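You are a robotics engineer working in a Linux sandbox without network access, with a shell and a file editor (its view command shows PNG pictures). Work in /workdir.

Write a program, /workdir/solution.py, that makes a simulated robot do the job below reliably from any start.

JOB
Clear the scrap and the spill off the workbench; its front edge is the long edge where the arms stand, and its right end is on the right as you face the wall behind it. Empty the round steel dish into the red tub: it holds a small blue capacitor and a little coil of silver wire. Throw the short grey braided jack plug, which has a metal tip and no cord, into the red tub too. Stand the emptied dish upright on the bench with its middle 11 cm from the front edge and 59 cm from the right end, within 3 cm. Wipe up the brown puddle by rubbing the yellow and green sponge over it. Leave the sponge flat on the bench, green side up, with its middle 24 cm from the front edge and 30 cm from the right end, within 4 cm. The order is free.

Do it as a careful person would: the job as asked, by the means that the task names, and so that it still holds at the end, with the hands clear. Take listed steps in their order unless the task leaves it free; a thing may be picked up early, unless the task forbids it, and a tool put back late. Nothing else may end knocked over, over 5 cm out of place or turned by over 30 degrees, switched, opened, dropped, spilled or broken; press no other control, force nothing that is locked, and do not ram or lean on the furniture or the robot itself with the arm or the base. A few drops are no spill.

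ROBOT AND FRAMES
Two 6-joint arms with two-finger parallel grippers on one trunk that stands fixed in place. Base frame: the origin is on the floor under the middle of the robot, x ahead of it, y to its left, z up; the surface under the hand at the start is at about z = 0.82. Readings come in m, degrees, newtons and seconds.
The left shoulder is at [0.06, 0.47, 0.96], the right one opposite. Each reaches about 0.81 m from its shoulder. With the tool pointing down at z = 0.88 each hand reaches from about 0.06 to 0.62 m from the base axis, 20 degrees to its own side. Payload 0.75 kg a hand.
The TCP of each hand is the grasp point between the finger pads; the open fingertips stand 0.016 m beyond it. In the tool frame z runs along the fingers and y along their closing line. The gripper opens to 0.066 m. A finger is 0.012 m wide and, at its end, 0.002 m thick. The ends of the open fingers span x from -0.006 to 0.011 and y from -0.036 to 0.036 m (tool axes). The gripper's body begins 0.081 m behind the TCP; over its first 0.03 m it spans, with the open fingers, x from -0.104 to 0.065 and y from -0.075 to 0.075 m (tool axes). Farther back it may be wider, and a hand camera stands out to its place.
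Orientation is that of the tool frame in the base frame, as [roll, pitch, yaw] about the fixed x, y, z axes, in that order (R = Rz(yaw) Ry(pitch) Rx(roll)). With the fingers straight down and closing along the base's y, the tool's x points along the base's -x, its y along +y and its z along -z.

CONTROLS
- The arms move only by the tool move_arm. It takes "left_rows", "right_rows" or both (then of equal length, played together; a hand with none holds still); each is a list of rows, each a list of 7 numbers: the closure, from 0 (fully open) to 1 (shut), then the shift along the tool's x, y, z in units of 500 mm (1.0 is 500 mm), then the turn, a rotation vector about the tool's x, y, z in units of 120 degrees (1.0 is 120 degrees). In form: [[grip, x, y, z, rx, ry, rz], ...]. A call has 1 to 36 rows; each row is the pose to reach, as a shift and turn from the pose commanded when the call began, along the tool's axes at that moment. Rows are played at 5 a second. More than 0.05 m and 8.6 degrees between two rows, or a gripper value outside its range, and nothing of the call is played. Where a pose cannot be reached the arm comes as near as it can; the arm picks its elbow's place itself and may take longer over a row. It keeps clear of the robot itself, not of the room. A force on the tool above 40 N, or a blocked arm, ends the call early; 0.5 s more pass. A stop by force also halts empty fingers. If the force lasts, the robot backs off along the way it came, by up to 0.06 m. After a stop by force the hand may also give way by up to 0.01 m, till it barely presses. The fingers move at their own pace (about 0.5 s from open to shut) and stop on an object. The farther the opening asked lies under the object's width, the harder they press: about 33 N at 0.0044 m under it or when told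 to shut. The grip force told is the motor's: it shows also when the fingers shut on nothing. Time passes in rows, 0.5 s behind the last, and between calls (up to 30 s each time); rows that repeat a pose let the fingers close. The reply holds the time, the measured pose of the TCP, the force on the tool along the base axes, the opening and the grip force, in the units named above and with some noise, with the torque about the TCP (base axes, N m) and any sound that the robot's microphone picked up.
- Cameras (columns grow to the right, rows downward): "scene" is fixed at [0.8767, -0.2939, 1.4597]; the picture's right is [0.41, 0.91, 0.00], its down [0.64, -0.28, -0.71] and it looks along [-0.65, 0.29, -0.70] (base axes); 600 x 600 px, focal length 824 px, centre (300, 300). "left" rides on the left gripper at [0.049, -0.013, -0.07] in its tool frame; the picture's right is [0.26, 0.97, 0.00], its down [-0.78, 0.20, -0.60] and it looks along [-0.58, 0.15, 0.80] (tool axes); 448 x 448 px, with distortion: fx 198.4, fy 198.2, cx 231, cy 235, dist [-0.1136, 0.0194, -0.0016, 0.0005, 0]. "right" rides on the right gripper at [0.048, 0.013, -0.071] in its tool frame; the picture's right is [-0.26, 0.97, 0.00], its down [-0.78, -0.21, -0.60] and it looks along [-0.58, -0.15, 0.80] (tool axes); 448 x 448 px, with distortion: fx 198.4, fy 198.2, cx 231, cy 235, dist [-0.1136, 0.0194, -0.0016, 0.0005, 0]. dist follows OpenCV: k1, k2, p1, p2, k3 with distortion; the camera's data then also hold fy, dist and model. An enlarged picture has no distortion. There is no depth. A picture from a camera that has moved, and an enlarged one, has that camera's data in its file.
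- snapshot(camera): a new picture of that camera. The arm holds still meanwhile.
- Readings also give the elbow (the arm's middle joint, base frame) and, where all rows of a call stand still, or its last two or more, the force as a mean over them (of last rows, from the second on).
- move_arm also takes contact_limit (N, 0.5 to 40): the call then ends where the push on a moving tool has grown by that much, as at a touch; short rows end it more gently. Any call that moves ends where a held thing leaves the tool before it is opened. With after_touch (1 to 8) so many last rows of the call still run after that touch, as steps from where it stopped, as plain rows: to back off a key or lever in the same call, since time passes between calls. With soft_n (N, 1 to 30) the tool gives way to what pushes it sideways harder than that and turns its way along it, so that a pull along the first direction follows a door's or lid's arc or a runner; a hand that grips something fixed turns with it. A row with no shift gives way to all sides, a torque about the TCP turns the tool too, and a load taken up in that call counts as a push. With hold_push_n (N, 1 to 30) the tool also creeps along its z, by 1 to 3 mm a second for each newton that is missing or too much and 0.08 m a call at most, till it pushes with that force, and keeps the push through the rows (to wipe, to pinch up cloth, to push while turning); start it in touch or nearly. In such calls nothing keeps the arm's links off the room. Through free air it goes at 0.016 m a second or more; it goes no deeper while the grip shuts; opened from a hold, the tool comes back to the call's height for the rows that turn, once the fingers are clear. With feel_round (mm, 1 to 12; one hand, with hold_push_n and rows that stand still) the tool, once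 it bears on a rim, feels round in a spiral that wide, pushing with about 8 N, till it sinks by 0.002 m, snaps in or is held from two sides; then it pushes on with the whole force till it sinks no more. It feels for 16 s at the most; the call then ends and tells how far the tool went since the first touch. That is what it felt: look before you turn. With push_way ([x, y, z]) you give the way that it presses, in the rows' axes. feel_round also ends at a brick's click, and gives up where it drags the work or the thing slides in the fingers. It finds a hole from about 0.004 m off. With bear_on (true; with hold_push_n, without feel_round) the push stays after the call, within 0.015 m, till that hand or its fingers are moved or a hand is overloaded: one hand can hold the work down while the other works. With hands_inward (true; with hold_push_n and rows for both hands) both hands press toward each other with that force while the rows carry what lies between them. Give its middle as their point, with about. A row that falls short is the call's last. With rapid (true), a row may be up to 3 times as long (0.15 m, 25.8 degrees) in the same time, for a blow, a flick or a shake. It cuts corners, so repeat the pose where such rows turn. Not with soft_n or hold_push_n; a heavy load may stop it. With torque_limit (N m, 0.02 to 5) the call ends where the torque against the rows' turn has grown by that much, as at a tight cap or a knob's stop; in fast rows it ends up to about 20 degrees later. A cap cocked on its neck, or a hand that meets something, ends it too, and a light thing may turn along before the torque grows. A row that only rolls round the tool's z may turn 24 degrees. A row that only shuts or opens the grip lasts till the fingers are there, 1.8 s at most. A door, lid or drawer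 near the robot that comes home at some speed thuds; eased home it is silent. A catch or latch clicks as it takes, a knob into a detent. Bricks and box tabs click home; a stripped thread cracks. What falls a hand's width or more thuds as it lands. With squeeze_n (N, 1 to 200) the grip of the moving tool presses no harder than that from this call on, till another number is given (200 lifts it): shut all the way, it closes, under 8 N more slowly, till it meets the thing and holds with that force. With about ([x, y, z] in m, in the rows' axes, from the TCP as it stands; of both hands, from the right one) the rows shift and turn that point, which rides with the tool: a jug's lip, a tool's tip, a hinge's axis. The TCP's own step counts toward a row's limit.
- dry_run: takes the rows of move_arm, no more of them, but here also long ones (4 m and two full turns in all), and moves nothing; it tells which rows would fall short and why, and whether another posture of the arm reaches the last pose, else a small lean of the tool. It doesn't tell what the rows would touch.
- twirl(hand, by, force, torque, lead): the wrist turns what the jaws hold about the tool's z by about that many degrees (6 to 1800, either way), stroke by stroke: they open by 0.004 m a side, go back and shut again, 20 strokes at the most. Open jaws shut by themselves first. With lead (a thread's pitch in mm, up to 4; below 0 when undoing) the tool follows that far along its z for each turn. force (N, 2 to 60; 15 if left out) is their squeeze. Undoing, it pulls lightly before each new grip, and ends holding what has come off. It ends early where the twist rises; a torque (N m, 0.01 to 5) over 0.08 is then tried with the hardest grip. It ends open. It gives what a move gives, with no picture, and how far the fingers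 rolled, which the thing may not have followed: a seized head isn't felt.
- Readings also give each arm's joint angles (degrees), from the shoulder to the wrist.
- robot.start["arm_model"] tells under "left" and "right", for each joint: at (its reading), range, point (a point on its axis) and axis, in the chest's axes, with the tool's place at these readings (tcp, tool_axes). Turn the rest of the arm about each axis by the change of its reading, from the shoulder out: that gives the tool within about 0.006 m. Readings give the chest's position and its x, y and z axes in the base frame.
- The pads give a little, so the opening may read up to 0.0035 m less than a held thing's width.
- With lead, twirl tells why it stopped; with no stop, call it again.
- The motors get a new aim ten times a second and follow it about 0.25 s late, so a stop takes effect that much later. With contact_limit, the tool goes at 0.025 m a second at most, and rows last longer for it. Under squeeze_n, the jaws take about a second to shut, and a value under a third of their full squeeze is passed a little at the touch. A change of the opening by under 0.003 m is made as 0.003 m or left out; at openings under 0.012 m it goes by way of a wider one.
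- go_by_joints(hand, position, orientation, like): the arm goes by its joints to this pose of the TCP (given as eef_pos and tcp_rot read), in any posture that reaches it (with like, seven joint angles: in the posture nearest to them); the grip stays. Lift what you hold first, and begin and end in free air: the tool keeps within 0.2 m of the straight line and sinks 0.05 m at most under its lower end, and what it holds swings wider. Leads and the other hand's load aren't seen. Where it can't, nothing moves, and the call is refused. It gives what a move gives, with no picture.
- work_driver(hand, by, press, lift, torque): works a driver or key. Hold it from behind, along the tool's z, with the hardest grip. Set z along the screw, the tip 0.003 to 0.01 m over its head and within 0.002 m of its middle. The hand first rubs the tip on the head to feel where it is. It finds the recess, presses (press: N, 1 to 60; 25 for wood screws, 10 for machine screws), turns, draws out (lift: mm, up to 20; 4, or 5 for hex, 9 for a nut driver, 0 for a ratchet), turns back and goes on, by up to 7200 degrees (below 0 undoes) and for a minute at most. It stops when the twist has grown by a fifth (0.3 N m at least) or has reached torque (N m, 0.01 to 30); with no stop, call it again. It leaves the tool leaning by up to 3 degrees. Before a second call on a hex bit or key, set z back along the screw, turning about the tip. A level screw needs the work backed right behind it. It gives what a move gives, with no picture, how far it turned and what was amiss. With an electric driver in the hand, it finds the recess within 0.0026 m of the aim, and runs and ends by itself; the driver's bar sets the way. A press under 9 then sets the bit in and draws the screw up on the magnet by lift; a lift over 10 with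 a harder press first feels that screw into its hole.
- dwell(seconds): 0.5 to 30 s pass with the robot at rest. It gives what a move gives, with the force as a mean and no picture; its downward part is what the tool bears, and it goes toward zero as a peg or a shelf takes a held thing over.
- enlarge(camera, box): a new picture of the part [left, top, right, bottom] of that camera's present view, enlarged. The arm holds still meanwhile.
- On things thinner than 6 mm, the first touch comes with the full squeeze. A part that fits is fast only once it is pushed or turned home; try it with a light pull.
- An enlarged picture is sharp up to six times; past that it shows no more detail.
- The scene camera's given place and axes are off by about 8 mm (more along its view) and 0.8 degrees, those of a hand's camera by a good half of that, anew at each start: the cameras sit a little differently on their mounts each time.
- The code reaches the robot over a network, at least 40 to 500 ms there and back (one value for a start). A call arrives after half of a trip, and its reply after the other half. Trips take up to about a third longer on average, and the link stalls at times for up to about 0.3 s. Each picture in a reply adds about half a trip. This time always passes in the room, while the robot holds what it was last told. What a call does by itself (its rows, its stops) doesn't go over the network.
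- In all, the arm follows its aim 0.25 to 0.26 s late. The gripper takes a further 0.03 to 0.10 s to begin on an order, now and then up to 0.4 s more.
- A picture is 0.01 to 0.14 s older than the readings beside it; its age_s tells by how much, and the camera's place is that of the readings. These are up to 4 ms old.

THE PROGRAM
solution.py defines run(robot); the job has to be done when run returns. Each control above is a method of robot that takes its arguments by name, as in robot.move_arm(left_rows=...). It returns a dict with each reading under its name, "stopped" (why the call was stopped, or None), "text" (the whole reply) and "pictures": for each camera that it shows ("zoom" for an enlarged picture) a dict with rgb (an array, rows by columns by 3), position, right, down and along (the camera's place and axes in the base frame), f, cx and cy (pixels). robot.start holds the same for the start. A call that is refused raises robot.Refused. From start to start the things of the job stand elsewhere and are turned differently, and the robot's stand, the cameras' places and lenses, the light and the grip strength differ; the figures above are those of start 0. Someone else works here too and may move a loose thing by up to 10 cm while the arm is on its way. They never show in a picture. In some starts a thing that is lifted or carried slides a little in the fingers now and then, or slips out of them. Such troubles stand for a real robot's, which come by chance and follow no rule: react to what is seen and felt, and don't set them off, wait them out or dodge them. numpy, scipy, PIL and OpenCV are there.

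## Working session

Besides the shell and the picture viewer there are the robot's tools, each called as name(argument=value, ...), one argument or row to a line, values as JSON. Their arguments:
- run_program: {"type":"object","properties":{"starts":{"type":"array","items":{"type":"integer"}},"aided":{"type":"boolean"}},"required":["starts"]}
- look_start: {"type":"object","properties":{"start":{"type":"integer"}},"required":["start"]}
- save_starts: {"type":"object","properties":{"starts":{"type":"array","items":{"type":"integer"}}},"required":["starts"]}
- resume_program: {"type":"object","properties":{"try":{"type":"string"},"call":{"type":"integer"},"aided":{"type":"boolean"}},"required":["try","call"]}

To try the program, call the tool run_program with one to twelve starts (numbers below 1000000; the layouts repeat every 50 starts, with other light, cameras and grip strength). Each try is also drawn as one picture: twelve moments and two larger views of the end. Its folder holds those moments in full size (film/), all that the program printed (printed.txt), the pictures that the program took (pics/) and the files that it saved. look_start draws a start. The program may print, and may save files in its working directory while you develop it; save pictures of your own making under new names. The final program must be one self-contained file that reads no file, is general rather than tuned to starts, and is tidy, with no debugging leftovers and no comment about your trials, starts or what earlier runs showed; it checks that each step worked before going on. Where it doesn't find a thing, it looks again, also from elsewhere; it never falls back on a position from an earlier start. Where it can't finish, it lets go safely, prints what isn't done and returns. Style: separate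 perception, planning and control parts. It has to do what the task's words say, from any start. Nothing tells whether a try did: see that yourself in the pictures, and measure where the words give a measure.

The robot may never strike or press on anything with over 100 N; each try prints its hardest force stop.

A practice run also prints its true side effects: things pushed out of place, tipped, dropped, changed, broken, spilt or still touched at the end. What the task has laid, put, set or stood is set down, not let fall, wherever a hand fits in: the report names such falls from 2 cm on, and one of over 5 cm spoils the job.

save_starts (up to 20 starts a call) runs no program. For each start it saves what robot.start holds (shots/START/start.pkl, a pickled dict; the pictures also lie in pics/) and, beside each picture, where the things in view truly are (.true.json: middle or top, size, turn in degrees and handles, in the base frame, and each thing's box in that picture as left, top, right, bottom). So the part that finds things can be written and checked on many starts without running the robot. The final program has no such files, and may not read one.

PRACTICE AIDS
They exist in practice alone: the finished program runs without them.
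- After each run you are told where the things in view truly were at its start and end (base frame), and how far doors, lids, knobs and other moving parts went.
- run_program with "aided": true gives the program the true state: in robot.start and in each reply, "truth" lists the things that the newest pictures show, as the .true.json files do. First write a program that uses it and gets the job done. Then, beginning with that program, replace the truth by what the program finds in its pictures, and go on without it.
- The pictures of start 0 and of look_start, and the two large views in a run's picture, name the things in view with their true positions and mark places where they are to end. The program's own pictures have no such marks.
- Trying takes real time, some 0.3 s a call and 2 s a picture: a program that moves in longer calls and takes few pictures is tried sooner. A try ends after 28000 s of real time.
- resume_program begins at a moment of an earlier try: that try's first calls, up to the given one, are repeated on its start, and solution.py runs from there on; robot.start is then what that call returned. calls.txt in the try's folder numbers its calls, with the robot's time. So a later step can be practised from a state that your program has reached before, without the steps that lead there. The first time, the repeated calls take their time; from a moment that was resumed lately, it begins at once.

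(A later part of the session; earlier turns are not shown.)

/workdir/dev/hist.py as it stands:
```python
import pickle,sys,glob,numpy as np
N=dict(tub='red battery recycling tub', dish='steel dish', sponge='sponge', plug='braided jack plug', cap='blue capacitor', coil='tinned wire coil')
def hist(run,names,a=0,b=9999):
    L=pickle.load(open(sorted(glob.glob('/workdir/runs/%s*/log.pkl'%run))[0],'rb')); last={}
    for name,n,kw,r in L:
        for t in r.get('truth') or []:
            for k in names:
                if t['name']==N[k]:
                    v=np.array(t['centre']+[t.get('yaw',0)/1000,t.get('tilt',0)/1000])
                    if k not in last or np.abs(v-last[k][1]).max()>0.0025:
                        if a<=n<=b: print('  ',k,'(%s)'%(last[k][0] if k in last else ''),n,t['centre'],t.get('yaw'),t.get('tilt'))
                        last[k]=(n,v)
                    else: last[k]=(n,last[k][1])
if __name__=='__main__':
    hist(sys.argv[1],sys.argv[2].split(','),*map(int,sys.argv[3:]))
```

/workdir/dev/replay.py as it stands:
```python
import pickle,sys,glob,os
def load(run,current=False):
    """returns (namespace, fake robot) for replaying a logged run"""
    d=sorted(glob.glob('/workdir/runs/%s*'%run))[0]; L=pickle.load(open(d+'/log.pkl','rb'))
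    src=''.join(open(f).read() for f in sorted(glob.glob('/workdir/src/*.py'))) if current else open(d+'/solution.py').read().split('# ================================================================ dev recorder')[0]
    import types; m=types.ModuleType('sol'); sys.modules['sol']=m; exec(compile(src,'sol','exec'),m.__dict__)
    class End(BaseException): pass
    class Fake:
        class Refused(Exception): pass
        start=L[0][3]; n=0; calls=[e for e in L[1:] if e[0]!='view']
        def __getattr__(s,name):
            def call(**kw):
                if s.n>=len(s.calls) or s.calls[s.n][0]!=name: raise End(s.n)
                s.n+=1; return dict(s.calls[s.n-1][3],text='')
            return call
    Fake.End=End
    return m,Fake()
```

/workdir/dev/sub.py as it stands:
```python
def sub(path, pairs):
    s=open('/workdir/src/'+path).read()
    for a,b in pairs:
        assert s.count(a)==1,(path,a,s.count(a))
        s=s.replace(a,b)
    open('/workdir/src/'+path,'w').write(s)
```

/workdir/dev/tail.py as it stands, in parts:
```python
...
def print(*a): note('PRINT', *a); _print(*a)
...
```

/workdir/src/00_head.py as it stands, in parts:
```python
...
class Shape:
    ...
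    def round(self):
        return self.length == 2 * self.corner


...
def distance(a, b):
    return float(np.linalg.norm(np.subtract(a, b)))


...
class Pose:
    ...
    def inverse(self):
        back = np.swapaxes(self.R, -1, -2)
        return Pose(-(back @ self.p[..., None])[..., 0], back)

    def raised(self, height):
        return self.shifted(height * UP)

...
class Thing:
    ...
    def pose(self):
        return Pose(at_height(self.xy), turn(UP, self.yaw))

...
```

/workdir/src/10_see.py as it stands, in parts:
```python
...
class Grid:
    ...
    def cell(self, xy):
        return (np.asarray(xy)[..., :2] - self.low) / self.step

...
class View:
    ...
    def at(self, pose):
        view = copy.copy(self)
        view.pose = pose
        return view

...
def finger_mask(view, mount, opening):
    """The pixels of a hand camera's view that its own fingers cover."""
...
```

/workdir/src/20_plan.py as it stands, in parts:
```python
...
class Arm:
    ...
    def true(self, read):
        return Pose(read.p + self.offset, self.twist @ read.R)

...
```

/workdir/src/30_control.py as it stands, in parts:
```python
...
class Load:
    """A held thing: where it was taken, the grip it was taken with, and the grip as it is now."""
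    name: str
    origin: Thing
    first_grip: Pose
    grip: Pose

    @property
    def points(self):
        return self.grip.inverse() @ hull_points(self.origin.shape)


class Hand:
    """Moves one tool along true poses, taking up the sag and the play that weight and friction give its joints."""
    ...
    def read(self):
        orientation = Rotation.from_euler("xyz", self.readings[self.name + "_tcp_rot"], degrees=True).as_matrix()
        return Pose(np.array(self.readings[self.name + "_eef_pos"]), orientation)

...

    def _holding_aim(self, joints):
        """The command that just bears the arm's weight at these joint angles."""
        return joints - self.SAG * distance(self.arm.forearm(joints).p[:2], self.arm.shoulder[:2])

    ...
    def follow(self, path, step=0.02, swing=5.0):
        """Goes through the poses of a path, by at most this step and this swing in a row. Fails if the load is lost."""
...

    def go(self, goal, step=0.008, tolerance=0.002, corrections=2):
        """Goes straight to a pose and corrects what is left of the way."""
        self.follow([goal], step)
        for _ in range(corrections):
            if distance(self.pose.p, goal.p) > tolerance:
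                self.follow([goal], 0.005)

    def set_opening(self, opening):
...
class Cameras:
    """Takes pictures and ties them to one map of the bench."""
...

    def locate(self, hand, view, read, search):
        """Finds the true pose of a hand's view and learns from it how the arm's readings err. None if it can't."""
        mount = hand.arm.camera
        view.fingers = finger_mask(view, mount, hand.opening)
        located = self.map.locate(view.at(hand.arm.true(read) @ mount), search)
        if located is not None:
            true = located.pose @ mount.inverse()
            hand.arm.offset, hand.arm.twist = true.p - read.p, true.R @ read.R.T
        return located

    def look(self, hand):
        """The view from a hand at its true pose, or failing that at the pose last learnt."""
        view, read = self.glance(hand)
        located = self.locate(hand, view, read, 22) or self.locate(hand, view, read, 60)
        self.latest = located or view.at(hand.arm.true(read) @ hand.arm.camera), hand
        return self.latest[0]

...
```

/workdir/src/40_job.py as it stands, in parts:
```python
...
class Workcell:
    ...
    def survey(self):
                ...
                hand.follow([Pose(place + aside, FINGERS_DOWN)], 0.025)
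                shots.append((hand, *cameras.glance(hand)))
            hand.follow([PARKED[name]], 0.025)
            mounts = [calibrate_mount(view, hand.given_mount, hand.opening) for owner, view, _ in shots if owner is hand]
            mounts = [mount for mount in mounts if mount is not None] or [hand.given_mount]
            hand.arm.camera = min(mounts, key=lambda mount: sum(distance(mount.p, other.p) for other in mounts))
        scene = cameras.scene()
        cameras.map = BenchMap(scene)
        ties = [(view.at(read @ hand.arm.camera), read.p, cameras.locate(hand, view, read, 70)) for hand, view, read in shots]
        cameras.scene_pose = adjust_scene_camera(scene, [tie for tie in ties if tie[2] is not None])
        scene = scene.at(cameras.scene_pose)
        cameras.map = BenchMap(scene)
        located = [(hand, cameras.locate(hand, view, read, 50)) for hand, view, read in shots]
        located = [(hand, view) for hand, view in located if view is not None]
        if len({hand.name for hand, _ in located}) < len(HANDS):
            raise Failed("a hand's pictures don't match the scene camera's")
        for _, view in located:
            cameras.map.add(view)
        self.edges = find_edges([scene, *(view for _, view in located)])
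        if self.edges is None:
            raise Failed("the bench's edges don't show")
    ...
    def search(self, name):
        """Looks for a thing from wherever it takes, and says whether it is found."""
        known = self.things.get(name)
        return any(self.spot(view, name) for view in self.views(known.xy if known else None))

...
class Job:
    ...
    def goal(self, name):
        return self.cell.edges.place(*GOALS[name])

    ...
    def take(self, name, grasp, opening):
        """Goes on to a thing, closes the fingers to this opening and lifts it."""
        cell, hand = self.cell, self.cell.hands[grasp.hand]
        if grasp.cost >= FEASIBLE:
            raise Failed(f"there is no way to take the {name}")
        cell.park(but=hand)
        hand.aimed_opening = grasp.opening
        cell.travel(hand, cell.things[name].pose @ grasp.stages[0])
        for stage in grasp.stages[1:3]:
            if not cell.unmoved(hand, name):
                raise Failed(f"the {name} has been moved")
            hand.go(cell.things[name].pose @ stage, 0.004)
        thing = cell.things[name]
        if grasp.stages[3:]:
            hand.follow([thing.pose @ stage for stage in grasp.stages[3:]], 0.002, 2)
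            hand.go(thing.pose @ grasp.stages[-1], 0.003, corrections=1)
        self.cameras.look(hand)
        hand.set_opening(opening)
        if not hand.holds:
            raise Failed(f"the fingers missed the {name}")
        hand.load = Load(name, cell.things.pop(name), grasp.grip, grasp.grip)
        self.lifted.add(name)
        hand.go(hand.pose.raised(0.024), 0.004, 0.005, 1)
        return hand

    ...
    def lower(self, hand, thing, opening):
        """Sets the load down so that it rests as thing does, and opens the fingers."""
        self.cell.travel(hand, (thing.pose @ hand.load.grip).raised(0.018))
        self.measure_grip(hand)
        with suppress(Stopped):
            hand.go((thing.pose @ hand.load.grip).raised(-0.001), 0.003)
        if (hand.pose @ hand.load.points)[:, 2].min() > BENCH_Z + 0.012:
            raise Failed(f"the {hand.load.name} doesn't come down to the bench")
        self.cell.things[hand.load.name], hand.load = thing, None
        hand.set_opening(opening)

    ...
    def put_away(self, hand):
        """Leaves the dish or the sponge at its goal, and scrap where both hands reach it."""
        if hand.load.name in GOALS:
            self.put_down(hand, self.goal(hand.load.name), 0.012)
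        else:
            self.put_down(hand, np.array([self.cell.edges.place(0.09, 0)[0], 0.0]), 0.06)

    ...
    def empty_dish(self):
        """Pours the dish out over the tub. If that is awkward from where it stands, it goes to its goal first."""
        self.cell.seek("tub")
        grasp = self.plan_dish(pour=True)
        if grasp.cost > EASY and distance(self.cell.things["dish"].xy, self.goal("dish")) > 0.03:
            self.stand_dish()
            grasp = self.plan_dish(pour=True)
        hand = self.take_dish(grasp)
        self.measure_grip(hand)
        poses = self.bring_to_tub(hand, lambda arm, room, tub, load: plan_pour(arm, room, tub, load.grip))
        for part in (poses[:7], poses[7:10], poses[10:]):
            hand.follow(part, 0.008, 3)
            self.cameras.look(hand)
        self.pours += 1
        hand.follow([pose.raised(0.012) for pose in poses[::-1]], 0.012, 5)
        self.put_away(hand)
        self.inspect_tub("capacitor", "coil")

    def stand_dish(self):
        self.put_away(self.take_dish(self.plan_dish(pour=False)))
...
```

```bash
cd /workdir; sed -n 14,45p runs/016_start25/notes.txt | cut -c1-220; grep -h "NOT LOCATED" runs/01[356]_*/notes.txt | wc -l;  grep -h "look " runs/01[356]_*/notes.txt | wc -l
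```

```text
 16  17.4 #### STEP throw_plug
 17  17.4 find tub [Thing(0.4853 0.0346 172.7)] true [[0.482, 0.034, 0.847], 173, 0]
 18  17.4 find plug [Thing(0.4095 0.2700 -147.8), Thing(0.4305 -0.0803 110.9), Thing(0.4406 -0.0385 -141.2)] true [[0.402, 0.272, 0.824], 33, 0]
 19  17.4 find plug [Thing(0.4093 0.2693 -148.2)] true [[0.402, 0.272, 0.824], 33, 0]
 19  17.4 plan_drop 1.661 Pose([0.4827 0.0374 0.8821] yaw -45.7 tilt 20.0)
 19  17.4 plan_drop 2.296 Pose([0.4819 0.0305 0.882 ] yaw 49.9 tilt 30.0)
 19  17.4 plan_pinch left 0.5537 Pose([0.    0.    0.015] yaw -180.0 tilt 0.0)
 19  17.4 route 0.384 1.086
 20  60.5     moved left Pose([0.4093 0.2693 0.9   ] yaw 31.8 tilt 0.0) err [-1.4  0.4 -1.5] [ 0.   0.2 -0.4] F [1.6, 0.6, 6] w 0.0259
 21  60.5   look left 71 Pose([0.4107 0.2683 0.8973] yaw 32.2 tilt 0.3) [ 3.3 -4.7  4.5] [-1.8  0.8  2.6]
 21  60.5 find plug [Thing(0.4080 0.2704 -146.1)] true [[0.402, 0.272, 0.824], 33, 0]
 22  64.6     moved left Pose([0.408  0.2704 0.87  ] yaw 33.9 tilt 0.0) err [ 0.6 -0.8  0.4] [0.  0.4 0.4] F [1.2, -1.8, 5.7] w 0.0259
 23  64.6   look left 70 Pose([0.4091 0.2694 0.8704] yaw 34.5 tilt 0.4) [ 3.7 -4.9  4.5] [-1.7  0.8  2.8]
 23  64.6 find plug [Thing(0.4080 0.2704 -146.4)] true [[0.402, 0.272, 0.824], 33, 0]
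 24  68.3     moved left Pose([0.408  0.2704 0.847 ] yaw 33.6 tilt 0.0) err [ 0.5  1.8 -0.5] [0.3 0.  0. ] F [2, -1.2, 7.7] w 0.0259
 25  70.3     moved left Pose([0.408  0.2704 0.835 ] yaw 33.6 tilt 0.0) err [ 0.2 -0.7  5.4] [-0.2 -0.2 -0.3] F [4.4, -0.1, 18.8] w 0.0252
 26  71.5     moved left Pose([0.408  0.2704 0.835 ] yaw 33.6 tilt 0.0) err [ 0.9 -1.8  5.5] [-0.1 -0.7 -0.2] F [0.7, 0.4, 27.7] w 0.0275
 27  72.7     moved left Pose([0.408  0.2704 0.835 ] yaw 33.6 tilt 0.0) err [ 1.  -1.7  5.4] [-0.6 -0.7 -0.2] F [-3.7, 0.9, 34.8] w 0.0277
 28  72.7   look left 78 Pose([0.4085 0.2692 0.8404] yaw 33.6 tilt 0.9) [ 3.2 -4.4  4.5] [-1.6  0.7  2.9]
 29  75.0 STOP stopped in row 1 (left hand): the force on the tool passed its limit at 49 N (the readings are from after the stop); the commanded pose is now the measured one
 30  77.0 grip left [0] 0.0065 25.5
 31  79.2     moved left Pose([0.4076 0.2718 0.8646] yaw 33.8 tilt 0.5) err [-0.1  0.3  5.1] [-0.3 -0.7  0. ] F [0.3, 0.4, -9.5] w 0.0065
 32  80.4     moved left Pose([0.4076 0.2718 0.8646] yaw 33.8 tilt 0.5) err [0.4 0.2 0. ] [ 0.1  0.1 -0.1] F [-11.4, 7.6, 0] w 0.0065
 32  80.4 plan_drop 1.576 Pose([0.4839 0.0361 0.8721] yaw -45.7 tilt 20.0)
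 32  80.4 route 0.4329 0.9166
 34  90.3     moved left Pose([0.4839 0.0361 0.9166] yaw -45.7 tilt 20.0) err [-2.7  2.2 -0.3] [0.2 0.  0.1] F [-17.4, 18.8, -2.7] w 0.0063
 35  90.3   look left 81 Pose([0.4747 0.0465 0.9145] yaw -46.6 tilt 19.2) [-3.3  3.8  2.7] [-1.9  2.   1.9]
 35  90.3 find tub [Thing(0.4866 0.0339 173.1)] true [[0.482, 0.034, 0.847], 173, 0]
 36  90.3   look left 81 Pose([0.4747 0.0464 0.9145] yaw -46.7 tilt 19.2) [-3.3  3.7  2.7] [-1.9  2.   1.9]
 36  90.3 plan_drop 1.795 Pose([0.4848 0.0357 0.872 ] yaw -45.6 tilt 30.0)
 36  90.3 route 0.3841 0.9189
 37  96.2     moved left Pose([0.4848 0.0357 0.9189] yaw -45.6 tilt 30.0) err [ 0.4 -0.  -4.7] [ 0.4  0.2 -0.3] F [18.6, -18, -2.1] w 0.0063
22
789
```

```bash
cd /workdir/dev; cat > t_fz.py <<'E'
import re,glob,numpy as np
free=[];low=[]
for f in sorted(glob.glob('/workdir/runs/01[3-6]_*/notes.txt')):
    for l in open(f):
        m=re.search(r'^ *(\d+).*moved (\w+) Pose\(\[([^\]]*)\].*err \[([^\]]*)\].*F \[([^\]]*)\] w ([\d.]+)',l)
        if not m: continue
        p=np.array(m[3].split(),float); e=np.array(m[4].split(),float); F=np.array(m[5].split(','),float)
        (free if p[2]>0.862 else low).append((F[2],e[2],p[2],float(m[6]),f.split('/')[-2],m[1]))
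a=np.array([x[0] for x in free]); print(len(a),np.percentile(a,[0,1,50,90,99,99.9,100]))
print(sorted(free,reverse=True)[:8])
for x in sorted(low,reverse=True)[:45]: print(x)
E
python t_fz.py
cat > t_loc.py <<'E'
import sys,glob,time,numpy as np
from replay import load
for run in sys.argv[1:]:
    m,fake=load(run)
    orig=m.Cameras.locate
    def locate(self,hand,view,read,search):
        r=orig(self,hand,view,read,search)
        if r is None and search==60:
            out=[]
            for dz in (-0.024,-0.016,-0.008,0.008,0.016,0.024):
                t=time.time()
                L=self.map.locate(view.at((hand.arm.true(read)@hand.arm.camera).raised(dz)),40)
                out.append('%d: %s'%(dz*1000,'-' if L is None else '%s/%d'%(np.round(((L.pose@hand.arm.camera.inverse()).p-read.p)*1000).astype(int),len(L.ties[0]))))
            print(run,fake.n,'z %.3f'%read.p[2],np.round(hand.arm.offset*1000).astype(int),'|',' '.join(out),'%.1fs'%(time.time()-t),flush=True)
        return r
    m.Cameras.locate=locate
    m.print=lambda *a:None
    try: m.run(fake)
    except fake.End as e: print('end',e)
E
(python t_loc.py 016_start24 016_start21 016_start13 016_start7 > a.txt 2>&1 &) ; python t_loc.py 016_start29 016_start23 '016_start1/' ; sleep 45; cat a.txt
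```

```text
1685 [-12.5    -11.1      0.9      6.4      8.016    9.5316   9.8   ]
[(np.float64(9.8), np.float64(0.9), np.float64(0.8666), 0.003, '016_start24', '82'), (np.float64(9.6), np.float64(0.0), np.float64(1.1), 0.066, '015_start11', '8'), (np.float64(9.5), np.float64(1.0), np.float64(1.1), 0.066, '016_start7', '8'), (np.float64(9.5), np.float64(-0.5), np.float64(1.1), 0.0661, '016_start23', '8'), (np.float64(9.4), np.float64(0.9), np.float64(1.1), 0.0661, '015_start18', '8'), (np.float64(9.4), np.float64(-0.2), np.float64(1.1), 0.0661, '014_start22', '8'), (np.float64(9.3), np.float64(0.1), np.float64(1.1), 0.066, '013_start9', '8'), (np.float64(9.2), np.float64(-0.4), np.float64(1.1), 0.0661, '013_start2', '8')]
(np.float64(34.8), np.float64(5.4), np.float64(0.835), 0.0277, '016_start25', '27')
(np.float64(33.2), np.float64(16.7), np.float64(0.8491), 0.0033, '016_start24', '85')
(np.float64(30.5), np.float64(17.7), np.float64(0.8478), 0.0033, '016_start24', '92')
(np.float64(27.7), np.float64(5.5), np.float64(0.835), 0.0275, '016_start25', '26')
(np.float64(23.7), np.float64(16.7), np.float64(0.8491), 0.0032, '016_start24', '84')
(np.float64(19.6), np.float64(18.2), np.float64(0.8478), 0.0032, '016_start24', '91')
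(np.float64(18.8), np.float64(5.4), np.float64(0.835), 0.0252, '016_start25', '25')
(np.float64(14.1), np.float64(0.9), np.float64(0.835), 0.0263, '016_start29', '26')
(np.float64(13.9), np.float64(0.5), np.float64(0.835), 0.0253, '016_start28', '27')
(np.float64(13.1), np.float64(0.1), np.float64(0.835), 0.0307, '014_start1', '172')
(np.float64(12.9), np.float64(0.6), np.float64(0.835), 0.0258, '016_start28', '26')
(np.float64(12.6), np.float64(0.6), np.float64(0.835), 0.0262, '015_start0', '27')
(np.float64(12.1), np.float64(0.8), np.float64(0.835), 0.0263, '015_start18', '28')
(np.float64(11.7), np.float64(0.5), np.float64(0.835), 0.0255, '016_start1', '27')
(np.float64(11.7), np.float64(0.0), np.float64(0.835), 0.0263, '016_start24', '27')
(np.float64(11.3), np.float64(0.3), np.float64(0.835), 0.0259, '015_start4', '27')
(np.float64(11.2), np.float64(0.2), np.float64(0.835), 0.0255, '015_start4', '28')
(np.float64(10.9), np.float64(-0.1), np.float64(0.835), 0.0256, '013_start5', '30')
(np.float64(10.7), np.float64(1.3), np.float64(0.834), 0.0107, '014_start1', '180')
(np.float64(10.7), np.float64(0.5), np.float64(0.835), 0.0262, '016_start27', '25')
(np.float64(10.3), np.float64(1.3), np.float64(0.834), 0.0111, '014_start1', '137')
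(np.float64(10.3), np.float64(0.3), np.float64(0.835), 0.0262, '015_start3', '28')
(np.float64(10.2), np.float64(0.3), np.float64(0.835), 0.0314, '014_start1', '213')
(np.float64(10.2), np.float64(0.2), np.float64(0.835), 0.0318, '014_start1', '258')
(np.float64(9.9), np.float64(0.7), np.float64(0.835), 0.0255, '014_start1', '27')
(np.float64(9.8), np.float64(0.6), np.float64(0.835), 0.0259, '015_start0', '26')
(np.float64(9.8), np.float64(0.3), np.float64(0.835), 0.0255, '016_start23', '30')
(np.float64(9.6), np.float64(0.9), np.float64(0.835), 0.026, '015_start19', '25')
(np.float64(9.6), np.float64(0.7), np.float64(0.835), 0.0259, '014_start1', '26')
(np.float64(9.6), np.float64(0.1), np.float64(0.835), 0.026, '016_start26', '27')
(np.float64(9.6), np.float64(-1.2), np.float64(0.8437), 0.0436, '013_start6', '119')
(np.float64(9.5), np.float64(-0.4), np.float64(0.835), 0.026, '015_start15', '25')
(np.float64(9.4), np.float64(0.5), np.float64(0.835), 0.0259, '016_start1', '26')
(np.float64(9.4), np.float64(-0.4), np.float64(0.835), 0.026, '015_start11', '27')
(np.float64(9.3), np.float64(0.2), np.float64(0.835), 0.0261, '014_start7', '27')
(np.float64(9.3), np.float64(0.0), np.float64(0.835), 0.0311, '014_start1', '304')
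(np.float64(9.0), np.float64(1.0), np.float64(0.835), 0.0259, '016_start29', '25')
(np.float64(9.0), np.float64(0.5), np.float64(0.835), 0.0257, '016_start27', '26')
(np.float64(9.0), np.float64(0.2), np.float64(0.835), 0.026, '016_start7', '26')
(np.float64(8.9), np.float64(0.6), np.float64(0.835), 0.0311, '014_start1', '129')
(np.float64(8.9), np.float64(-0.2), np.float64(0.835), 0.0261, '015_start16', '28')
(np.float64(8.8), np.float64(0.4), np.float64(0.835), 0.0262, '015_start20', '27')
(np.float64(8.8), np.float64(0.4), np.float64(0.835), 0.0258, '015_start12', '26')
(np.float64(8.8), np.float64(-0.4), np.float64(0.835), 0.0313, '014_start22', '153')
(np.float64(8.4), np.float64(1.7), np.float64(0.834), 0.0111, '014_start1', '269')
016_start29 61 z 0.859 [ -4  -2 -14] | -24: - -16: - -8: - 8: - 16: - 24: - 0.0s
016_start29 77 z 0.974 [ -8  -7 -13] | -24: - -16: - -8: - 8: - 16: - 24: - 0.9s
016_start23 61 z 0.856 [ -6   5 -10] | -24: - -16: - -8: - 8: - 16: - 24: - 0.1s
016_start24 81 z 0.929 [17 17 13] | -24: [ 2 13 -9]/53 -16: [ 2 13 -9]/52 -8: [ 2 13 -9]/53 8: - 16: - 24: - 0.5s
016_start24 83 z 0.855 [17 17 13] | -24: [ 4 16 -7]/55 -16: [ 4 16 -7]/55 -8: [ 4 16 -7]/56 8: - 16: - 24: - 0.2s
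016_start24 88 z 0.875 [17 17 13] | -24: [ 6 17 -7]/51 -16: [ 6 17 -7]/51 -8: [ 6 17 -7]/51 8: - 16: - 24: - 0.3s
016_start24 90 z 0.855 [17 17 13] | -24: [ 4 16 -6]/55 -16: [ 4 16 -6]/50 -8: [ 4 16 -6]/55 8: - 16: - 24: - 0.3s
016_start24 95 z 0.874 [17 17 13] | -24: [ 5 16 -7]/51 -16: [ 5 16 -7]/50 -8: [ 5 16 -7]/50 8: - 16: - 24: - 0.3s
016_start24 167 z 0.844 [ 1  1 -1] | -24: - -16: - -8: - 8: - 16: - 24: - 0.1s
016_start24 173 z 0.861 [ 1  1 -1] | -24: - -16: - -8: - 8: - 16: - 24: - 0.2s
016_start24 180 z 0.854 [ 1  1 -1] | -24: - -16: - -8: - 8: - 16: - 24: - 0.6s
016_start21 59 z 0.846 [6 7 2] | -24: - -16: - -8: - 8: - 16: - 24: - 0.1sTraceback (most recent call last):
  File "/workdir/dev/t_loc.py", line 4, in <module>
    m,fake=load(run)
           ~~~~^^^^^
  File "/workdir/dev/replay.py", line 4, in load
    d=sorted(glob.glob('/workdir/runs/%s*'%run))[0]; L=pickle.load(open(d+'/log.pkl','rb'))
                                                                   ~~~~^^^^^^^^^^^^^^^^^^^
NotADirectoryError: [Errno 20] Not a directory: '/workdir/runs/016_start1/calls.txt/log.pkl'
```

```bash
cd /workdir/dev; cat > e1.py <<'E'
from sub import sub
sub('30_control.py',[
('''    def _holding_aim(self, joints):''','''    @property
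    def bears(self):
        """Whether the tool or its load rests on something: the upward force is more than the joints' friction feigns."""
        return self.readings[self.name + "_force"][2] > 12.5

    def _holding_aim(self, joints):'''),
('''    def go(self, goal, step=0.008, tolerance=0.002, corrections=2):
        """Goes straight to a pose and corrects what is left of the way."""
        self.follow([goal], step)
        for _ in range(corrections):
            if distance(self.pose.p, goal.p) > tolerance:
                self.follow([goal], 0.005)
''','''    def go(self, *path, step=0.004, swing=5.0, tolerance=0.002):
        """Goes slowly along a path and corrects what is left of the way, unless the tool has met something."""
        self.follow(path, step, swing)
        for _ in range(2):
            if distance(self.pose.p, path[-1].p) > tolerance and not self.bears:
                self.follow(path[-1:], 0.005)
'''),
('''    def locate(self, hand, view, read, search):
        """Finds the true pose of a hand's view and learns from it how the arm's readings err. None if it can't."""
        mount = hand.arm.camera
        view.fingers = finger_mask(view, mount, hand.opening)
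        located = self.map.locate(view.at(hand.arm.true(read) @ mount), search)
        if located is not None:
            true = located.pose @ mount.inverse()
            hand.arm.offset, hand.arm.twist = true.p - read.p, true.R @ read.R.T
        return located
''','''    def locate(self, hand, view, read, searches):
        """Finds the true pose of a hand's view and learns from it how the arm's readings err. None if it can't.

        Each search is a reach in cells of the map, and a guess of how much higher the hand is than it seems.
        """
        mount = hand.arm.camera
        view.fingers = finger_mask(view, mount, hand.opening)
        for reach, higher in searches:
            located = self.map.locate(view.at(hand.arm.true(read).raised(higher) @ mount), reach)
            if located is not None:
                true = located.pose @ mount.inverse()
                hand.arm.offset, hand.arm.twist = true.p - read.p, true.R @ read.R.T
                return located
        return None
'''),
('''self.locate(hand, view, read, 22) or self.locate(hand, view, read, 60)''','''self.locate(hand, view, read, [(22, 0), (60, 0), (40, -0.015), (40, 0.015)])'''),
])
sub('40_job.py',[
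('''        ties = [(view.at(read @ hand.arm.camera), read.p, cameras.locate(hand, view, read, 70)) for hand, view, read in shots]''',
'''        ties = [(view.at(read @ hand.arm.camera), read.p, cameras.locate(hand, view, read, [(70, 0)]))
                for hand, view, read in shots]'''),
('''cameras.locate(hand, view, read, 50))''','''cameras.locate(hand, view, read, [(50, 0)]))'''),
('''            hand.go(cell.things[name].pose @ stage, 0.004)''','''            hand.go(cell.things[name].pose @ stage)'''),
('''            hand.follow([thing.pose @ stage for stage in grasp.stages[3:]], 0.002, 2)
            hand.go(thing.pose @ grasp.stages[-1], 0.003, corrections=1)
''','''            hand.go(*(thing.pose @ stage for stage in grasp.stages[3:]), step=0.002, swing=2)
'''),
('''        hand.go(hand.pose.raised(0.024), 0.004, 0.005, 1)''','''        hand.go(hand.pose.raised(0.024), tolerance=0.005)'''),
('''            hand.go((thing.pose @ hand.load.grip).raised(-0.001), 0.003)''','''            hand.go((thing.pose @ hand.load.grip).raised(-0.001), step=0.003)'''),
('''        for part in (poses[:7], poses[7:10], poses[10:]):
            hand.follow(part, 0.008, 3)
            self.cameras.look(hand)
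        self.pours += 1
        hand.follow([pose.raised(0.012) for pose in poses[::-1]], 0.012, 5)
        self.put_away(hand)
''','''        for part in (poses[:7], poses[7:10], poses[10:]):
            hand.follow(part, 0.008, 3)
            self.cameras.look(hand)
        self.pours += 1
        for part in (poses[8:], poses[:8]):
            hand.follow([pose.raised(0.012) for pose in reversed(part)], 0.012, 5)
            self.cameras.look(hand)
        self.put_away(hand)
'''),
])
E
python e1.py; grep -n "\.go(" ../src/*.py; cat ../src/15_things.py; grep -h "PRINT" ../runs/015_*/notes.txt | grep -v Done
```

```text
../src/40_job.py:179:            hand.go(cell.things[name].pose @ stage)
../src/40_job.py:182:            hand.go(*(thing.pose @ stage for stage in grasp.stages[3:]), step=0.002, swing=2)
../src/40_job.py:189:        hand.go(hand.pose.raised(0.024), tolerance=0.005)
../src/40_job.py:203:            hand.go((thing.pose @ hand.load.grip).raised(-0.001), step=0.003)

# ---------------------------------------------------------------- perception: the things

def search_grid(near, radius, step=0.001):
    return Grid(*WORK_AREA, step) if near is None else Grid.around(near, radius, step)


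def long_way(xy):
    """The heading along which places spread most."""
    return bearing(np.linalg.eigh(np.cov(xy.T))[1][:, 1])


def likeliest(ranked, near, radius):
    """The things of the pairs (doubt, thing) that lie within the radius, the least doubtful first."""
    things = [thing for _, thing in sorted(ranked, key=lambda pair: pair[0])]
    return [thing for thing in things if near is None or distance(thing.xy, near) < radius]


def beyond_outline(view, thing, points):
    """How far points on the plane of a thing's top lie outside the thing's outline."""
    shape, eye = thing.shape, view.pose.p
    angles = np.arange(0, 360, 1.5)
    normals = heading(thing.yaw + angles)
    halves = np.array([shape.length, shape.width]) / 2 - shape.corner
    top = normals @ thing.xy + np.abs(heading(angles)) @ halves + shape.corner
    shrink = (eye[2] - BENCH_Z - shape.height) / (eye[2] - BENCH_Z - 0.0015)
    foot = normals @ eye[:2] + shrink * (top - normals @ eye[:2])
    return (points[:, :2] @ normals.T - np.maximum(top, foot)).max(1)


def find_prisms(view, shape, body, top, near, radius):
    """The prisms whose outline fits a blob of the mask body and whose top shows the mask top, the best first."""
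    grid = search_grid(near, radius + 0.11)
    seen, body, top, black = view.plan(grid, shape.height, body, top, view.black)
    open_view = grown(seen & ~grown(grown(black > 0.5, -6), 8), -1)
    ranked = []
    for blob in blobs(grown(grown(seen & (blur(body, 0.8) > 0.5), 3), -3), 0.3e6 * shape.length * shape.width)[:4]:
        contours = cv2.findContours(blob.astype(np.uint8), cv2.RETR_EXTERNAL, cv2.CHAIN_APPROX_NONE)[0]
        cells = max(contours, key=len)[::2, 0, ::-1]
        points = grid.place(cells[open_view[tuple(cells.T)]])
        if len(points) < 40:
            continue
        middle = grid.place(np.argwhere(blob).mean(0))
        sharpness = max(0.001, view.pixel_size(at_height(middle)))

        def misfit(x):
            return np.r_[beyond_outline(view, Thing(shape, x[:2], x[2]), points) - x[3], 2 * x[3]]

        lean = (middle - view.pose.p[:2]) * shape.height / (view.pose.p[2] - BENCH_Z - shape.height)
        fits = [least_squares(misfit, [*(middle + lean / 2), yaw, 0], x_scale=[0.001, 0.001, 1, 0.001], loss="cauchy",
                              f_scale=1.5 * sharpness, max_nfev=25, bounds=([-9, -9, -900, -0.003], [9, 9, 900, 0.003]))
                for yaw in range(0, 90 if shape.length == shape.width else 180, 22)]
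        fit = min(fits, key=lambda fit: fit.cost)
        thing = Thing(shape, fit.x[:2], fit.x[2] % 180)
        on_outline = np.abs(fit.fun) < 0.0008 + sharpness
        face = (thing.outside(grid.points()) < -0.003) & open_view
        score = on_outline.sum() * 2 * grid.step / (shape.length + shape.width)
        if face.sum() > 500 and top[face].mean() > 0.88 and on_outline.mean() > 0.6 and score > 0.6:
            ranked.append((-score, thing))
    return likeliest(ranked, near, radius)


def find_tubs(view, near=None, radius=0.15):
    red = view.colour("red")
    return find_prisms(view, TUB, red, red | view.black, near, radius)


def find_sponges(view, near=None, radius=0.15):
    """Sponges that lie green side up."""
    return find_prisms(view, SPONGE, view.colour("yellow to green"), view.colour("green"), near, radius)


def rim_strength(view, light, dish_poses):
    """For each pose of the dish's foot, how sharp an edge runs along its rim, and the share of the rim in view."""
    spokes = np.c_[heading(np.arange(0, 360, 4.0)), np.zeros(90)]
    rings = np.array([spokes * (DISH.corner + gap) + DISH.height * UP for gap in (-0.0013, 0, 0.0013)])
    uv = view.project(np.array([pose @ rings for pose in dish_poses]))
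    inner, middle, outer = np.moveaxis(sample(light, uv), 1, 0)
    shown = view.shows(uv[:, 1])
    edge = np.tanh((np.abs(inner - middle) + np.abs(outer - middle)) / 0.5) * shown
    return edge.sum(1) / np.maximum(shown.sum(1), 30), shown.mean(1)


def find_dishes(view, near=None, radius=0.15):
    """The likeliest upright dish, if any, by its round rim about a smooth, colourless inside."""
    grid = search_grid(near, radius + 0.05)
    seen, light, chroma, black = view.plan(grid, DISH.height, view.light, view.chroma, view.black)
    usable = grown(seen, -2)
    dx, dy = np.gradient(blur(light, 0.9))
    slope = (dx + 1j * dy) ** 2
    edge = slope / (np.abs(slope) + 0.03 ** 2) * usable
    size = int(DISH.corner / grid.step) + 4
    offsets = np.add.outer(np.arange(-size, size + 1), 1j * np.arange(-size, size + 1))
    ring = np.exp(-0.5 * ((np.abs(offsets) - DISH.corner / grid.step) / 1.2) ** 2)
    radial = ring / ring.sum() * np.exp(2j * np.angle(offsets))
    inside = np.abs(offsets) < DISH.corner / grid.step - 3

    def gather(image, kernel):
        return cv2.filter2D(np.float32(image), -1, np.float32(kernel), borderType=cv2.BORDER_CONSTANT)

    shown = gather(usable, ring / ring.sum())
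    score = (gather(edge.real, radial.real) + gather(edge.imag, radial.imag)) / np.maximum(shown, 0.6)
    unlike_steel = gather(usable & ((chroma > 0.2) | (black > 0.5)), inside / inside.sum())
    gleam = gather(usable & (blur(light, 1.5) > 0.15), inside / inside.sum()) / np.maximum(shown, 0.4)
    score *= (unlike_steel < 0.3) & (gleam > 0.07) & (gleam < 0.8) & (shown > 0.4)
    if near is not None:
        score *= np.linalg.norm(grid.points()[..., :2] - near, axis=-1) < radius
    if score.max() < 0.27:
        return []
    xy = grid.place(np.unravel_index(score.argmax(), score.shape))
    trials = xy + np.moveaxis(np.mgrid[-6:7, -6:7], 0, -1).reshape(-1, 2) * 0.0003
    strength = rim_strength(view, view.light, [Thing(DISH, trial).pose for trial in trials])[0]
    return [Thing(DISH, trials[strength.argmax()])]


# How a dish that is held by its wall usually gives way, and how much that varies: a shift (outward, along
# the wall, upward) and a turn about these axes.
USUAL_SAG = np.array([0, 0, -0.001, 0, -9, 0])
SAG_SPREAD = np.array([0.0015, 0.0001, 0.004, 9, 8, 5])


def sagged(grip, sag=USUAL_SAG):
    """The tool's pose in the dish's frame once the dish has given way about the pinched part of its wall."""
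    wall = Pose(np.r_[DISH.corner * heading(bearing(grip.p)), 0.022], turn(UP, bearing(grip.p)))
    return wall @ Pose(sag[..., :3], turn(sag[..., 3:], 1.0)).inverse() @ wall.inverse() @ grip


def find_held_dish(view, tool, grip):
    """The tool's true pose in the frame of the dish that it took with this grip, or None if no rim shows."""
    down, right = np.gradient(blur(view.light, 0.7))
    slope = (right + 1j * down) ** 2
    edge = slope / (np.abs(slope) + 0.06 ** 2) * ~view.fingers
    rim = np.c_[DISH.corner * heading(np.arange(0, 360, 4.0)), np.full(90, DISH.height)]
    random = np.random.default_rng(0)
    sags = USUAL_SAG + 1.3 * SAG_SPREAD * random.normal(size=(3000, 6))
    for sigma, scatter in ((3, 0.35), (2, 0.25), (1.5, 0.15), (1, 0.1), (0.7, 0.05), (0.7, 0)):
        dishes = tool @ sagged(grip, sags).inverse()
        uv = view.project(dishes @ rim)
        tangent = (np.roll(uv, 1, -2) - np.roll(uv, -1, -2)) @ (1, 1j)
        along = sample(blur(edge.real, sigma), uv) + 1j * sample(blur(edge.imag, sigma), uv)
        over_rim = ((view.pose.p - dishes.p) * dishes.R[..., 2]).sum(-1) - DISH.height
        score = -(along * np.conj(tangent / np.abs(tangent)) ** 2).real.mean(-1) * np.clip(over_rim / 0.01, 0, 1)
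        score = score * (1 + sigma / 4) - 0.003 * (((sags - USUAL_SAG) / SAG_SPREAD) ** 2).sum(1)
        best = sags[np.argsort(-score)[:60]]
        sags = np.r_[best, np.repeat(best, 16, axis=0) + scatter * SAG_SPREAD * random.normal(size=(960, 6))]
    return sagged(grip, best[0]) if score.max() > 0.24 else None


def strays(view, grid, height):
    """Small things that lie alone on the bench, as (Thing with its measured size, contrast, gleam, chroma)."""
    seen, light, chroma, black = view.plan(grid, height, view.light, view.chroma, view.black)
    per_mm = 0.001 / grid.step
    large = blobs(grown((chroma > 0.2) | (black > 0.5), -int(2 * per_mm)), 350 * per_mm ** 2)
    usable = seen & ~grown(np.any(large, axis=0), int(4 * per_mm)) if large else seen
    ground = masked_blur(light, usable, 5 * per_mm)
    detail = blur(np.abs(blur(light, 0.7 * per_mm) - blur(light, 2 * per_mm)), 3 * per_mm)
    speckled = detail > 0.5 * np.median(detail[usable]) if usable.any() else usable
    for _ in range(2):
        oddness = np.sqrt(blur((blur(light, 0.5 * per_mm) - ground) ** 2 * usable, 1.3 * per_mm))
        usual = np.median(oddness[usable]) if usable.any() else 1.0
        odd = usable & (oddness > 0.045 + 1.7 * usual)
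        ground = masked_blur(light, usable & ~grown(odd, int(per_mm)), 6 * per_mm)
    found = []
    for blob in blobs(grown(grown(odd, int(2 * per_mm)), -int(2 * per_mm)), 50 * per_mm ** 2):
        cells = np.argwhere(blob)
        if len(cells) > 1100 * per_mm ** 2:
            continue
        points = grid.place(cells)
        weights = np.minimum(oddness[blob], 0.3)
        axes = np.linalg.eigh(np.cov(points.T, aweights=weights))[1].T[::-1]
        low, high = np.percentile(points @ axes.T, [1, 99], axis=0)
        middle = [(low[0] + high[0]) / 2, np.average(points @ axes[1], weights=weights)] @ axes
        thing = Thing(Shape(*(high - low), 0.0, 2 * height), middle, bearing(axes[0]))
        margin = 12 * int(per_mm)
        window = tuple(slice(max(a - margin, 0), b + margin) for a, b in zip(cells.min(0), cells.max(0)))
        around = grown(blob[window], 7 * int(per_mm)) & ~grown(blob[window], 2 * int(per_mm))
        if (usable & ~odd & speckled & (np.abs(ground) < 0.55))[window][around].mean() > 0.72:
            found.append((thing, oddness[blob].mean(), np.percentile((light - ground)[blob], 90), np.median(chroma[blob])))
    return found


def find_plugs(view, near=None, radius=0.15):
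    """Grey things of the plug's size that lie alone on the bench, the likeliest first."""
    fine = near is not None and view.pixel_size(at_height(near)) < 0.0008
    ranked = []
    for thing, oddness, _, chroma in strays(view, search_grid(near, radius + 0.04, 0.0005 if fine else 0.001), PLUG.height / 2):
        length, width = thing.shape.length, thing.shape.width
        if 0.026 < length < 0.054 and 0.007 < width < 0.024 and length > 1.9 * width and chroma < 0.2:
            ranked.append((abs(length - PLUG.length) - 0.05 * min(oddness, 0.3), Thing(PLUG, thing.xy, thing.yaw)))
    return likeliest(ranked, near, radius)


def find_capacitors(view, near=None, radius=0.15, floor=0.0):
    """Blue things of the capacitor's size that lie at this height over the bench."""
    grid = search_grid(near, radius + 0.02)
    seen, blue = view.plan(grid, floor + CAPACITOR.height / 2, view.colour("blue"))
    ranked = []
    for blob in blobs(grown(grown(seen & (blue > 0.5), 2), -2), 70):
        points = grid.place(np.argwhere(blob))
        if len(points) < 700:
            ranked.append((abs(len(points) - 250), Thing(CAPACITOR, points.mean(0), long_way(points))))
    return likeliest(ranked, near, radius)


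def find_coils(view, near=None, radius=0.15):
    """Gleaming, colourless things of the coil's size that lie alone on the bench, the brightest first."""
    ranked = []
    for thing, contrast, gleam, chroma in strays(view, search_grid(near, radius + 0.03), COIL.height / 2):
        if 0.018 < thing.shape.length < 0.034 and 0.01 < thing.shape.width < 0.025:
            if contrast > 0.18 and gleam > 0.28 and chroma < 0.09:
                ranked.append((-gleam, Thing(COIL, thing.xy)))
    return likeliest(ranked, near, radius)


def find_puddle(view):
    """The places that the puddle covers, or None. Glints on it are filled in."""
    grid = Grid(*WORK_AREA)
    seen, brown = view.plan(grid, 0.0, view.colour("brown") & (view.light < -0.15))
    for blob in blobs(grown(grown(grown(seen & (brown > 0.5), -1), 6), -5), 700):
        hull = np.zeros(grid.shape, np.uint8)
        cv2.fillConvexPoly(hull, cv2.convexHull(np.argwhere(blob)[:, ::-1].astype(np.int32)), 1)
        if grown(hull, -14).any():
            return grid.place(np.argwhere(hull[::2, ::2]) * 2)
    return None


def find_stains(view, spill, things):
    """The places round a wiped spill that are still brown, leaving out what the things cover."""
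    grid = Grid(spill.min(0) - 0.02, spill.max(0) + 0.02)
    for thing in things:
        view = view.hidden_by(thing.pose @ hull_points(thing.shape))
    seen, brown = view.plan(grid, 0.0, view.colour("brown") & (view.light < -0.15))
    return grid.place(np.argwhere(grown(grown(seen & (brown > 0.5), -1), 1)))


def tub_contents(view, tub):
    """The scrap that a close view from above shows in the tub. The coil is the grey that the other two don't explain."""
    grid = Grid.around(tub.xy, 0.075, 0.0005)
    points, cells_a_mm2 = grid.points(0.006), 4
    seen, chroma, blue = view.plan(grid, 0.006, view.chroma, view.colour("blue"))
    eye = view.pose.p
    opening = tub.outside(eye + (points - eye) * (eye[2] - BENCH_Z - TUB.height) / (eye[2] - points[..., 2:])) < -0.005
    inside = opening & grown(seen, -3)
    if inside.sum() < opening.sum() / 3:
        return set()
    grey, blue = inside & (chroma < 0.55 * np.median(chroma[inside])), inside & (blue > 0.5)
    solid = grown(grown(grown(grey & ~grown(blue, 6), 1), -6), 5)
    contents = set()
    for name, mask, least, length, width in (("capacitor", blue, 50, 0.056, 0.018), ("plug", solid, 135, 0.068, 0.011)):
        for blob in blobs(mask, least * cells_a_mm2)[:1]:
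            contents.add(name)
            xy = points[blob][:, :2]
            with_pins = Thing(Shape(length, width, 0, 0), xy.mean(0), long_way(xy)).outside(points) < 0
            grey &= ~with_pins | (solid & ~blob)
    if np.sum(blobs(grey, 3 * cells_a_mm2)) > 14 * cells_a_mm2 and ("plug" in contents or inside.sum() > 0.95 * opening.sum()):
        contents.add("coil")
    return contents
 68 156.4 PRINT empty_dish: stopped in row 22 (right hand): the force on the tool passed its limit at 40 N (the readings are from after the stop); the commanded pose is now the measured one
 61 136.1 PRINT empty_dish: there is no way to bring the dish to the tub
 63 142.8 PRINT empty_dish: the dish is not in the fingers
```

```bash
cd /workdir/dev; cat > judge.py <<'E'
import pickle,sys,glob,numpy as np
from hist import N
for d in sorted(glob.glob('/workdir/runs/%s*'%sys.argv[1])):
    L=pickle.load(open(d+'/log.pkl','rb')); last={}; first={}; F=0
    for name,n,kw,r in L:
        for t in r.get('truth') or []: last[t['name']]=(n,t); first.setdefault(t['name'],t)
        for h in ('left','right'):
            if h+'_force' in r: F=max(F,r[h+'_force'][2])
    c=lambda k: np.array(last[N[k]][1]['centre'])
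    d0=np.array(first[N['dish']]['centre'][:2])-(0.48,-0.13); d0=np.round(d0/0.05)*0.05
    print(d.split('/')[-1],'calls',n,'scrap',[ '%d/%d'%(1000*np.linalg.norm((c(k)-c('tub'))[:2]),1000*(c(k)[2]-0.82)) for k in ('plug','cap','coil')],
      'dish %.0f'%(1000*np.linalg.norm(c('dish')[:2]-d0-(0.35,0.05))),last[N['dish']][1].get('tilt'),'sponge %.0f'%(1000*np.linalg.norm(c('sponge')[:2]-d0-(0.48,-0.24))),
      'tub moved %.0f'%(1000*np.linalg.norm(c('tub')[:2]-first[N['tub']]['centre'][:2])),'Fz',F)
E
python judge.py 016; cd ..; awk 'length>120{print FILENAME":"FNR": "length}' src/*.py | wc -l; awk 'length>130{print FILENAME":"FNR": "length}' src/*.py; which pyflakes flake8 pylint black ruff
```

```text
016_start1 calls 136 scrap ['14/6', '40/8', '40/5'] dish 2 0 sponge 4 tub moved 0 Fz 11.7
016_start13 calls 135 scrap ['11/6', '34/8', '35/5'] dish 3 0 sponge 1 tub moved 1 Fz 7.4
016_start21 calls 130 scrap ['2/6', '32/8', '25/5'] dish 2 0 sponge 2 tub moved 1 Fz 8.9
016_start22 calls 134 scrap ['19/6', '36/8', '32/5'] dish 2 0 sponge 1 tub moved 0 Fz 9.1
016_start23 calls 134 scrap ['27/6', '2/8', '24/5'] dish 1 0 sponge 2 tub moved 1 Fz 11.3
016_start24 calls 192 scrap ['2/6', '35/8', '25/5'] dish 4 0 sponge 4 tub moved 1 Fz 33.2
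016_start25 calls 138 scrap ['28/6', '17/18', '24/5'] dish 1 0 sponge 3 tub moved 0 Fz 34.8
016_start26 calls 134 scrap ['15/6', '34/8', '37/5'] dish 3 0 sponge 2 tub moved 0 Fz 12.9
016_start27 calls 130 scrap ['21/6', '23/8', '36/5'] dish 3 0 sponge 1 tub moved 0 Fz 10.7
016_start28 calls 136 scrap ['6/6', '17/8', '32/9'] dish 2 0 sponge 5 tub moved 0 Fz 15.2
016_start29 calls 132 scrap ['33/6', '21/8', '31/5'] dish 0 0 sponge 3 tub moved 0 Fz 14.1
016_start7 calls 132 scrap ['15/6', '40/18', '20/5'] dish 6 0 sponge 2 tub moved 0 Fz 9.5
36which: no pyflakes in (/usr/local/sbin:/usr/local/bin:/usr/sbin:/usr/bin:/sbin:/bin)
which: no flake8 in (/usr/local/sbin:/usr/local/bin:/usr/sbin:/usr/bin:/sbin:/bin)
which: no pylint in (/usr/local/sbin:/usr/local/bin:/usr/sbin:/usr/bin:/sbin:/bin)
which: no black in (/usr/local/sbin:/usr/local/bin:/usr/sbin:/usr/bin:/sbin:/bin)
which: no ruff in (/usr/local/sbin:/usr/local/bin:/usr/sbin:/usr/bin:/sbin:/bin)
```

```bash
cd /workdir; awk 'length>120{print FILENAME":"FNR": "$0}' src/*.py | sed 's/^src.//'
```

```text
10_see.py:210:             fitting = cv2.findHomography(seen, mapped, cv2.RANSAC, tolerance, maxIters=4000)[1] if len(seen) > 9 else None
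10_see.py:274:     agreement = (np.sum(grains, axis=0) ** 2 - np.sum(np.square(grains), axis=0)) / np.maximum(witnesses * (witnesses - 1), 1)
15_things.py:178:             found.append((thing, oddness[blob].mean(), np.percentile((light - ground)[blob], 90), np.median(chroma[blob])))
15_things.py:186:     for thing, oddness, _, chroma in strays(view, search_grid(near, radius + 0.04, 0.0005 if fine else 0.001), PLUG.height / 2):
15_things.py:237:     """The scrap that a close view from above shows in the tub. The coil is the grey that the other two don't explain."""
15_things.py:255:     if np.sum(blobs(grey, 3 * cells_a_mm2)) > 14 * cells_a_mm2 and ("plug" in contents or inside.sum() > 0.95 * opening.sum()):
20_plan.py:44:         elbow = np.arccos(np.clip((out ** 2 + up ** 2 - self.upper ** 2 - self.fore ** 2) / (2 * self.upper * self.fore), -1, 1))
20_plan.py:69:         """The cost of poses by how near the joints come to their ends. A straight elbow reads its friction as great force."""
20_plan.py:117:     parts = (((0.42, 0.9), (-0.1, 1.6), 0.15), ((0.275, 0.9), (-0.1, 0.13), 0.23))  # from the front, from the right, height
20_plan.py:134:         gaps += [np.maximum(thing.outside(points), points[..., 2] - BENCH_Z - thing.shape.height) for thing in self.things]
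20_plan.py:169:     for least, bow in product(np.arange(0, 0.15, 0.01) + (max(lowest, CRUISE_Z) if load is None else lowest), (0, 0.03, 0.07)):
20_plan.py:196:     for (hand, arm), swing, tilt, short in product(arms.items(), range(-160, 161, 20), range(0, 51, 10), (0, 0.02, 0.035)):
20_plan.py:215:     drops = {hand: min(plan_drop(arm, room, tub, finger_points(opening))[0], FEASIBLE / 2) for hand, arm in arms.items()}
20_plan.py:258:     return with_tips_at((middle, side * (DISH.corner - 0.002)), tip_height, tool_orientation(0.0, tilt), 0.0).raised(-BENCH_Z)
20_plan.py:265:     costs = np.max([room.cost(arm, poses.raised(height), DISH_OPENING, touched=[thing]) for height in (0, DISH_HOVER)], axis=0)
20_plan.py:352:     """The best way of getting a finger down either side of the sponge; errands lists sets of places to reach with it."""
20_plan.py:365:         grasps.append(Grasp(cost + sum(sponge_reach(arm, places, grip) for places in errands), hand, FULL_OPENING, stages, grip))
20_plan.py:370:     """The cost and the tool's poses for rubbing the held sponge to and fro over the places in spill, clear of the things."""
20_plan.py:397:     """The cost, the sponge at rest, and the shift that draws the open jaws off along its length, where they don't catch it."""
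20_plan.py:403:         cost = room.cost(arm, poses, FULL_OPENING).max() + excess(-room.gap(sponge.pose @ hull_points(SPONGE)), -0.02, 0.0)
30_control.py:61:         """Whether the tool or its load rests on something: the upward force is more than the joints' friction feigns."""
30_control.py:70:         rows = [[closure, *(step.p / 0.5).tolist(), *(turn_between(np.eye(3), step.R) / 120).tolist()] for step in steps]
30_control.py:98:             count = int(max(distance(start.p, goal.p) / step, np.linalg.norm(turn_between(start.R, goal.R)) / swing)) + 1
30_control.py:122:         """Moves the fingers and waits for them. A soft thing that gives way can end the call early, so it is repeated."""
40_job.py:7: PARKED = {"left": Pose(np.array([0.27, 0.42, 1.08]), FINGERS_DOWN), "right": Pose(np.array([0.27, -0.42, 1.10]), FINGERS_DOWN)}
40_job.py:36:         hand.follow(route(hand.arm, self.room(), hand.pose, goal, hand.aimed_opening, load)[1], 0.012 if hand.load else 0.02)
40_job.py:48:         """Calibrates the cameras against each other and finds the bench's edges. Each call adds views from new places."""
40_job.py:58:             mounts = [calibrate_mount(view, hand.given_mount, hand.opening) for owner, view, _ in shots if owner is hand]
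40_job.py:80:         """Whether scrap lies by itself on the front of the bench. Of what lay there all along, only one thing is the plug."""
40_job.py:117:         places = SEARCH_PLACES if near is None else [near, *(place for place in SEARCH_PLACES if distance(place, near) < 0.22)]
40_job.py:140:         for look in (lambda: self.cameras.look(hand), self.cameras.scene, lambda: self.cameras.zoom(at_height(before.xy), 0.16)):
40_job.py:217:             (cost, thing), shift, opening = plan_stand(hand.arm, room, thing, load.grip), np.zeros(3), hand.opening + 0.018
40_job.py:240:         """Carries the load to the first of the tool poses that plan gives for the tub as it then stands; returns them."""
40_job.py:273:                 self.cell.things[hand.load.name] = replace(hand.load.origin, xy=(hand.pose @ hand.load.points).mean(0)[:2])
40_job.py:298:         """Deals with a thing from the dish that hasn't reached the tub: it lies on the bench, or else still in the dish."""
40_job.py:396:                 return distance((cell.things[name] if name in seen else cell.seek(name)).xy, self.goal(name)) < tolerance
```

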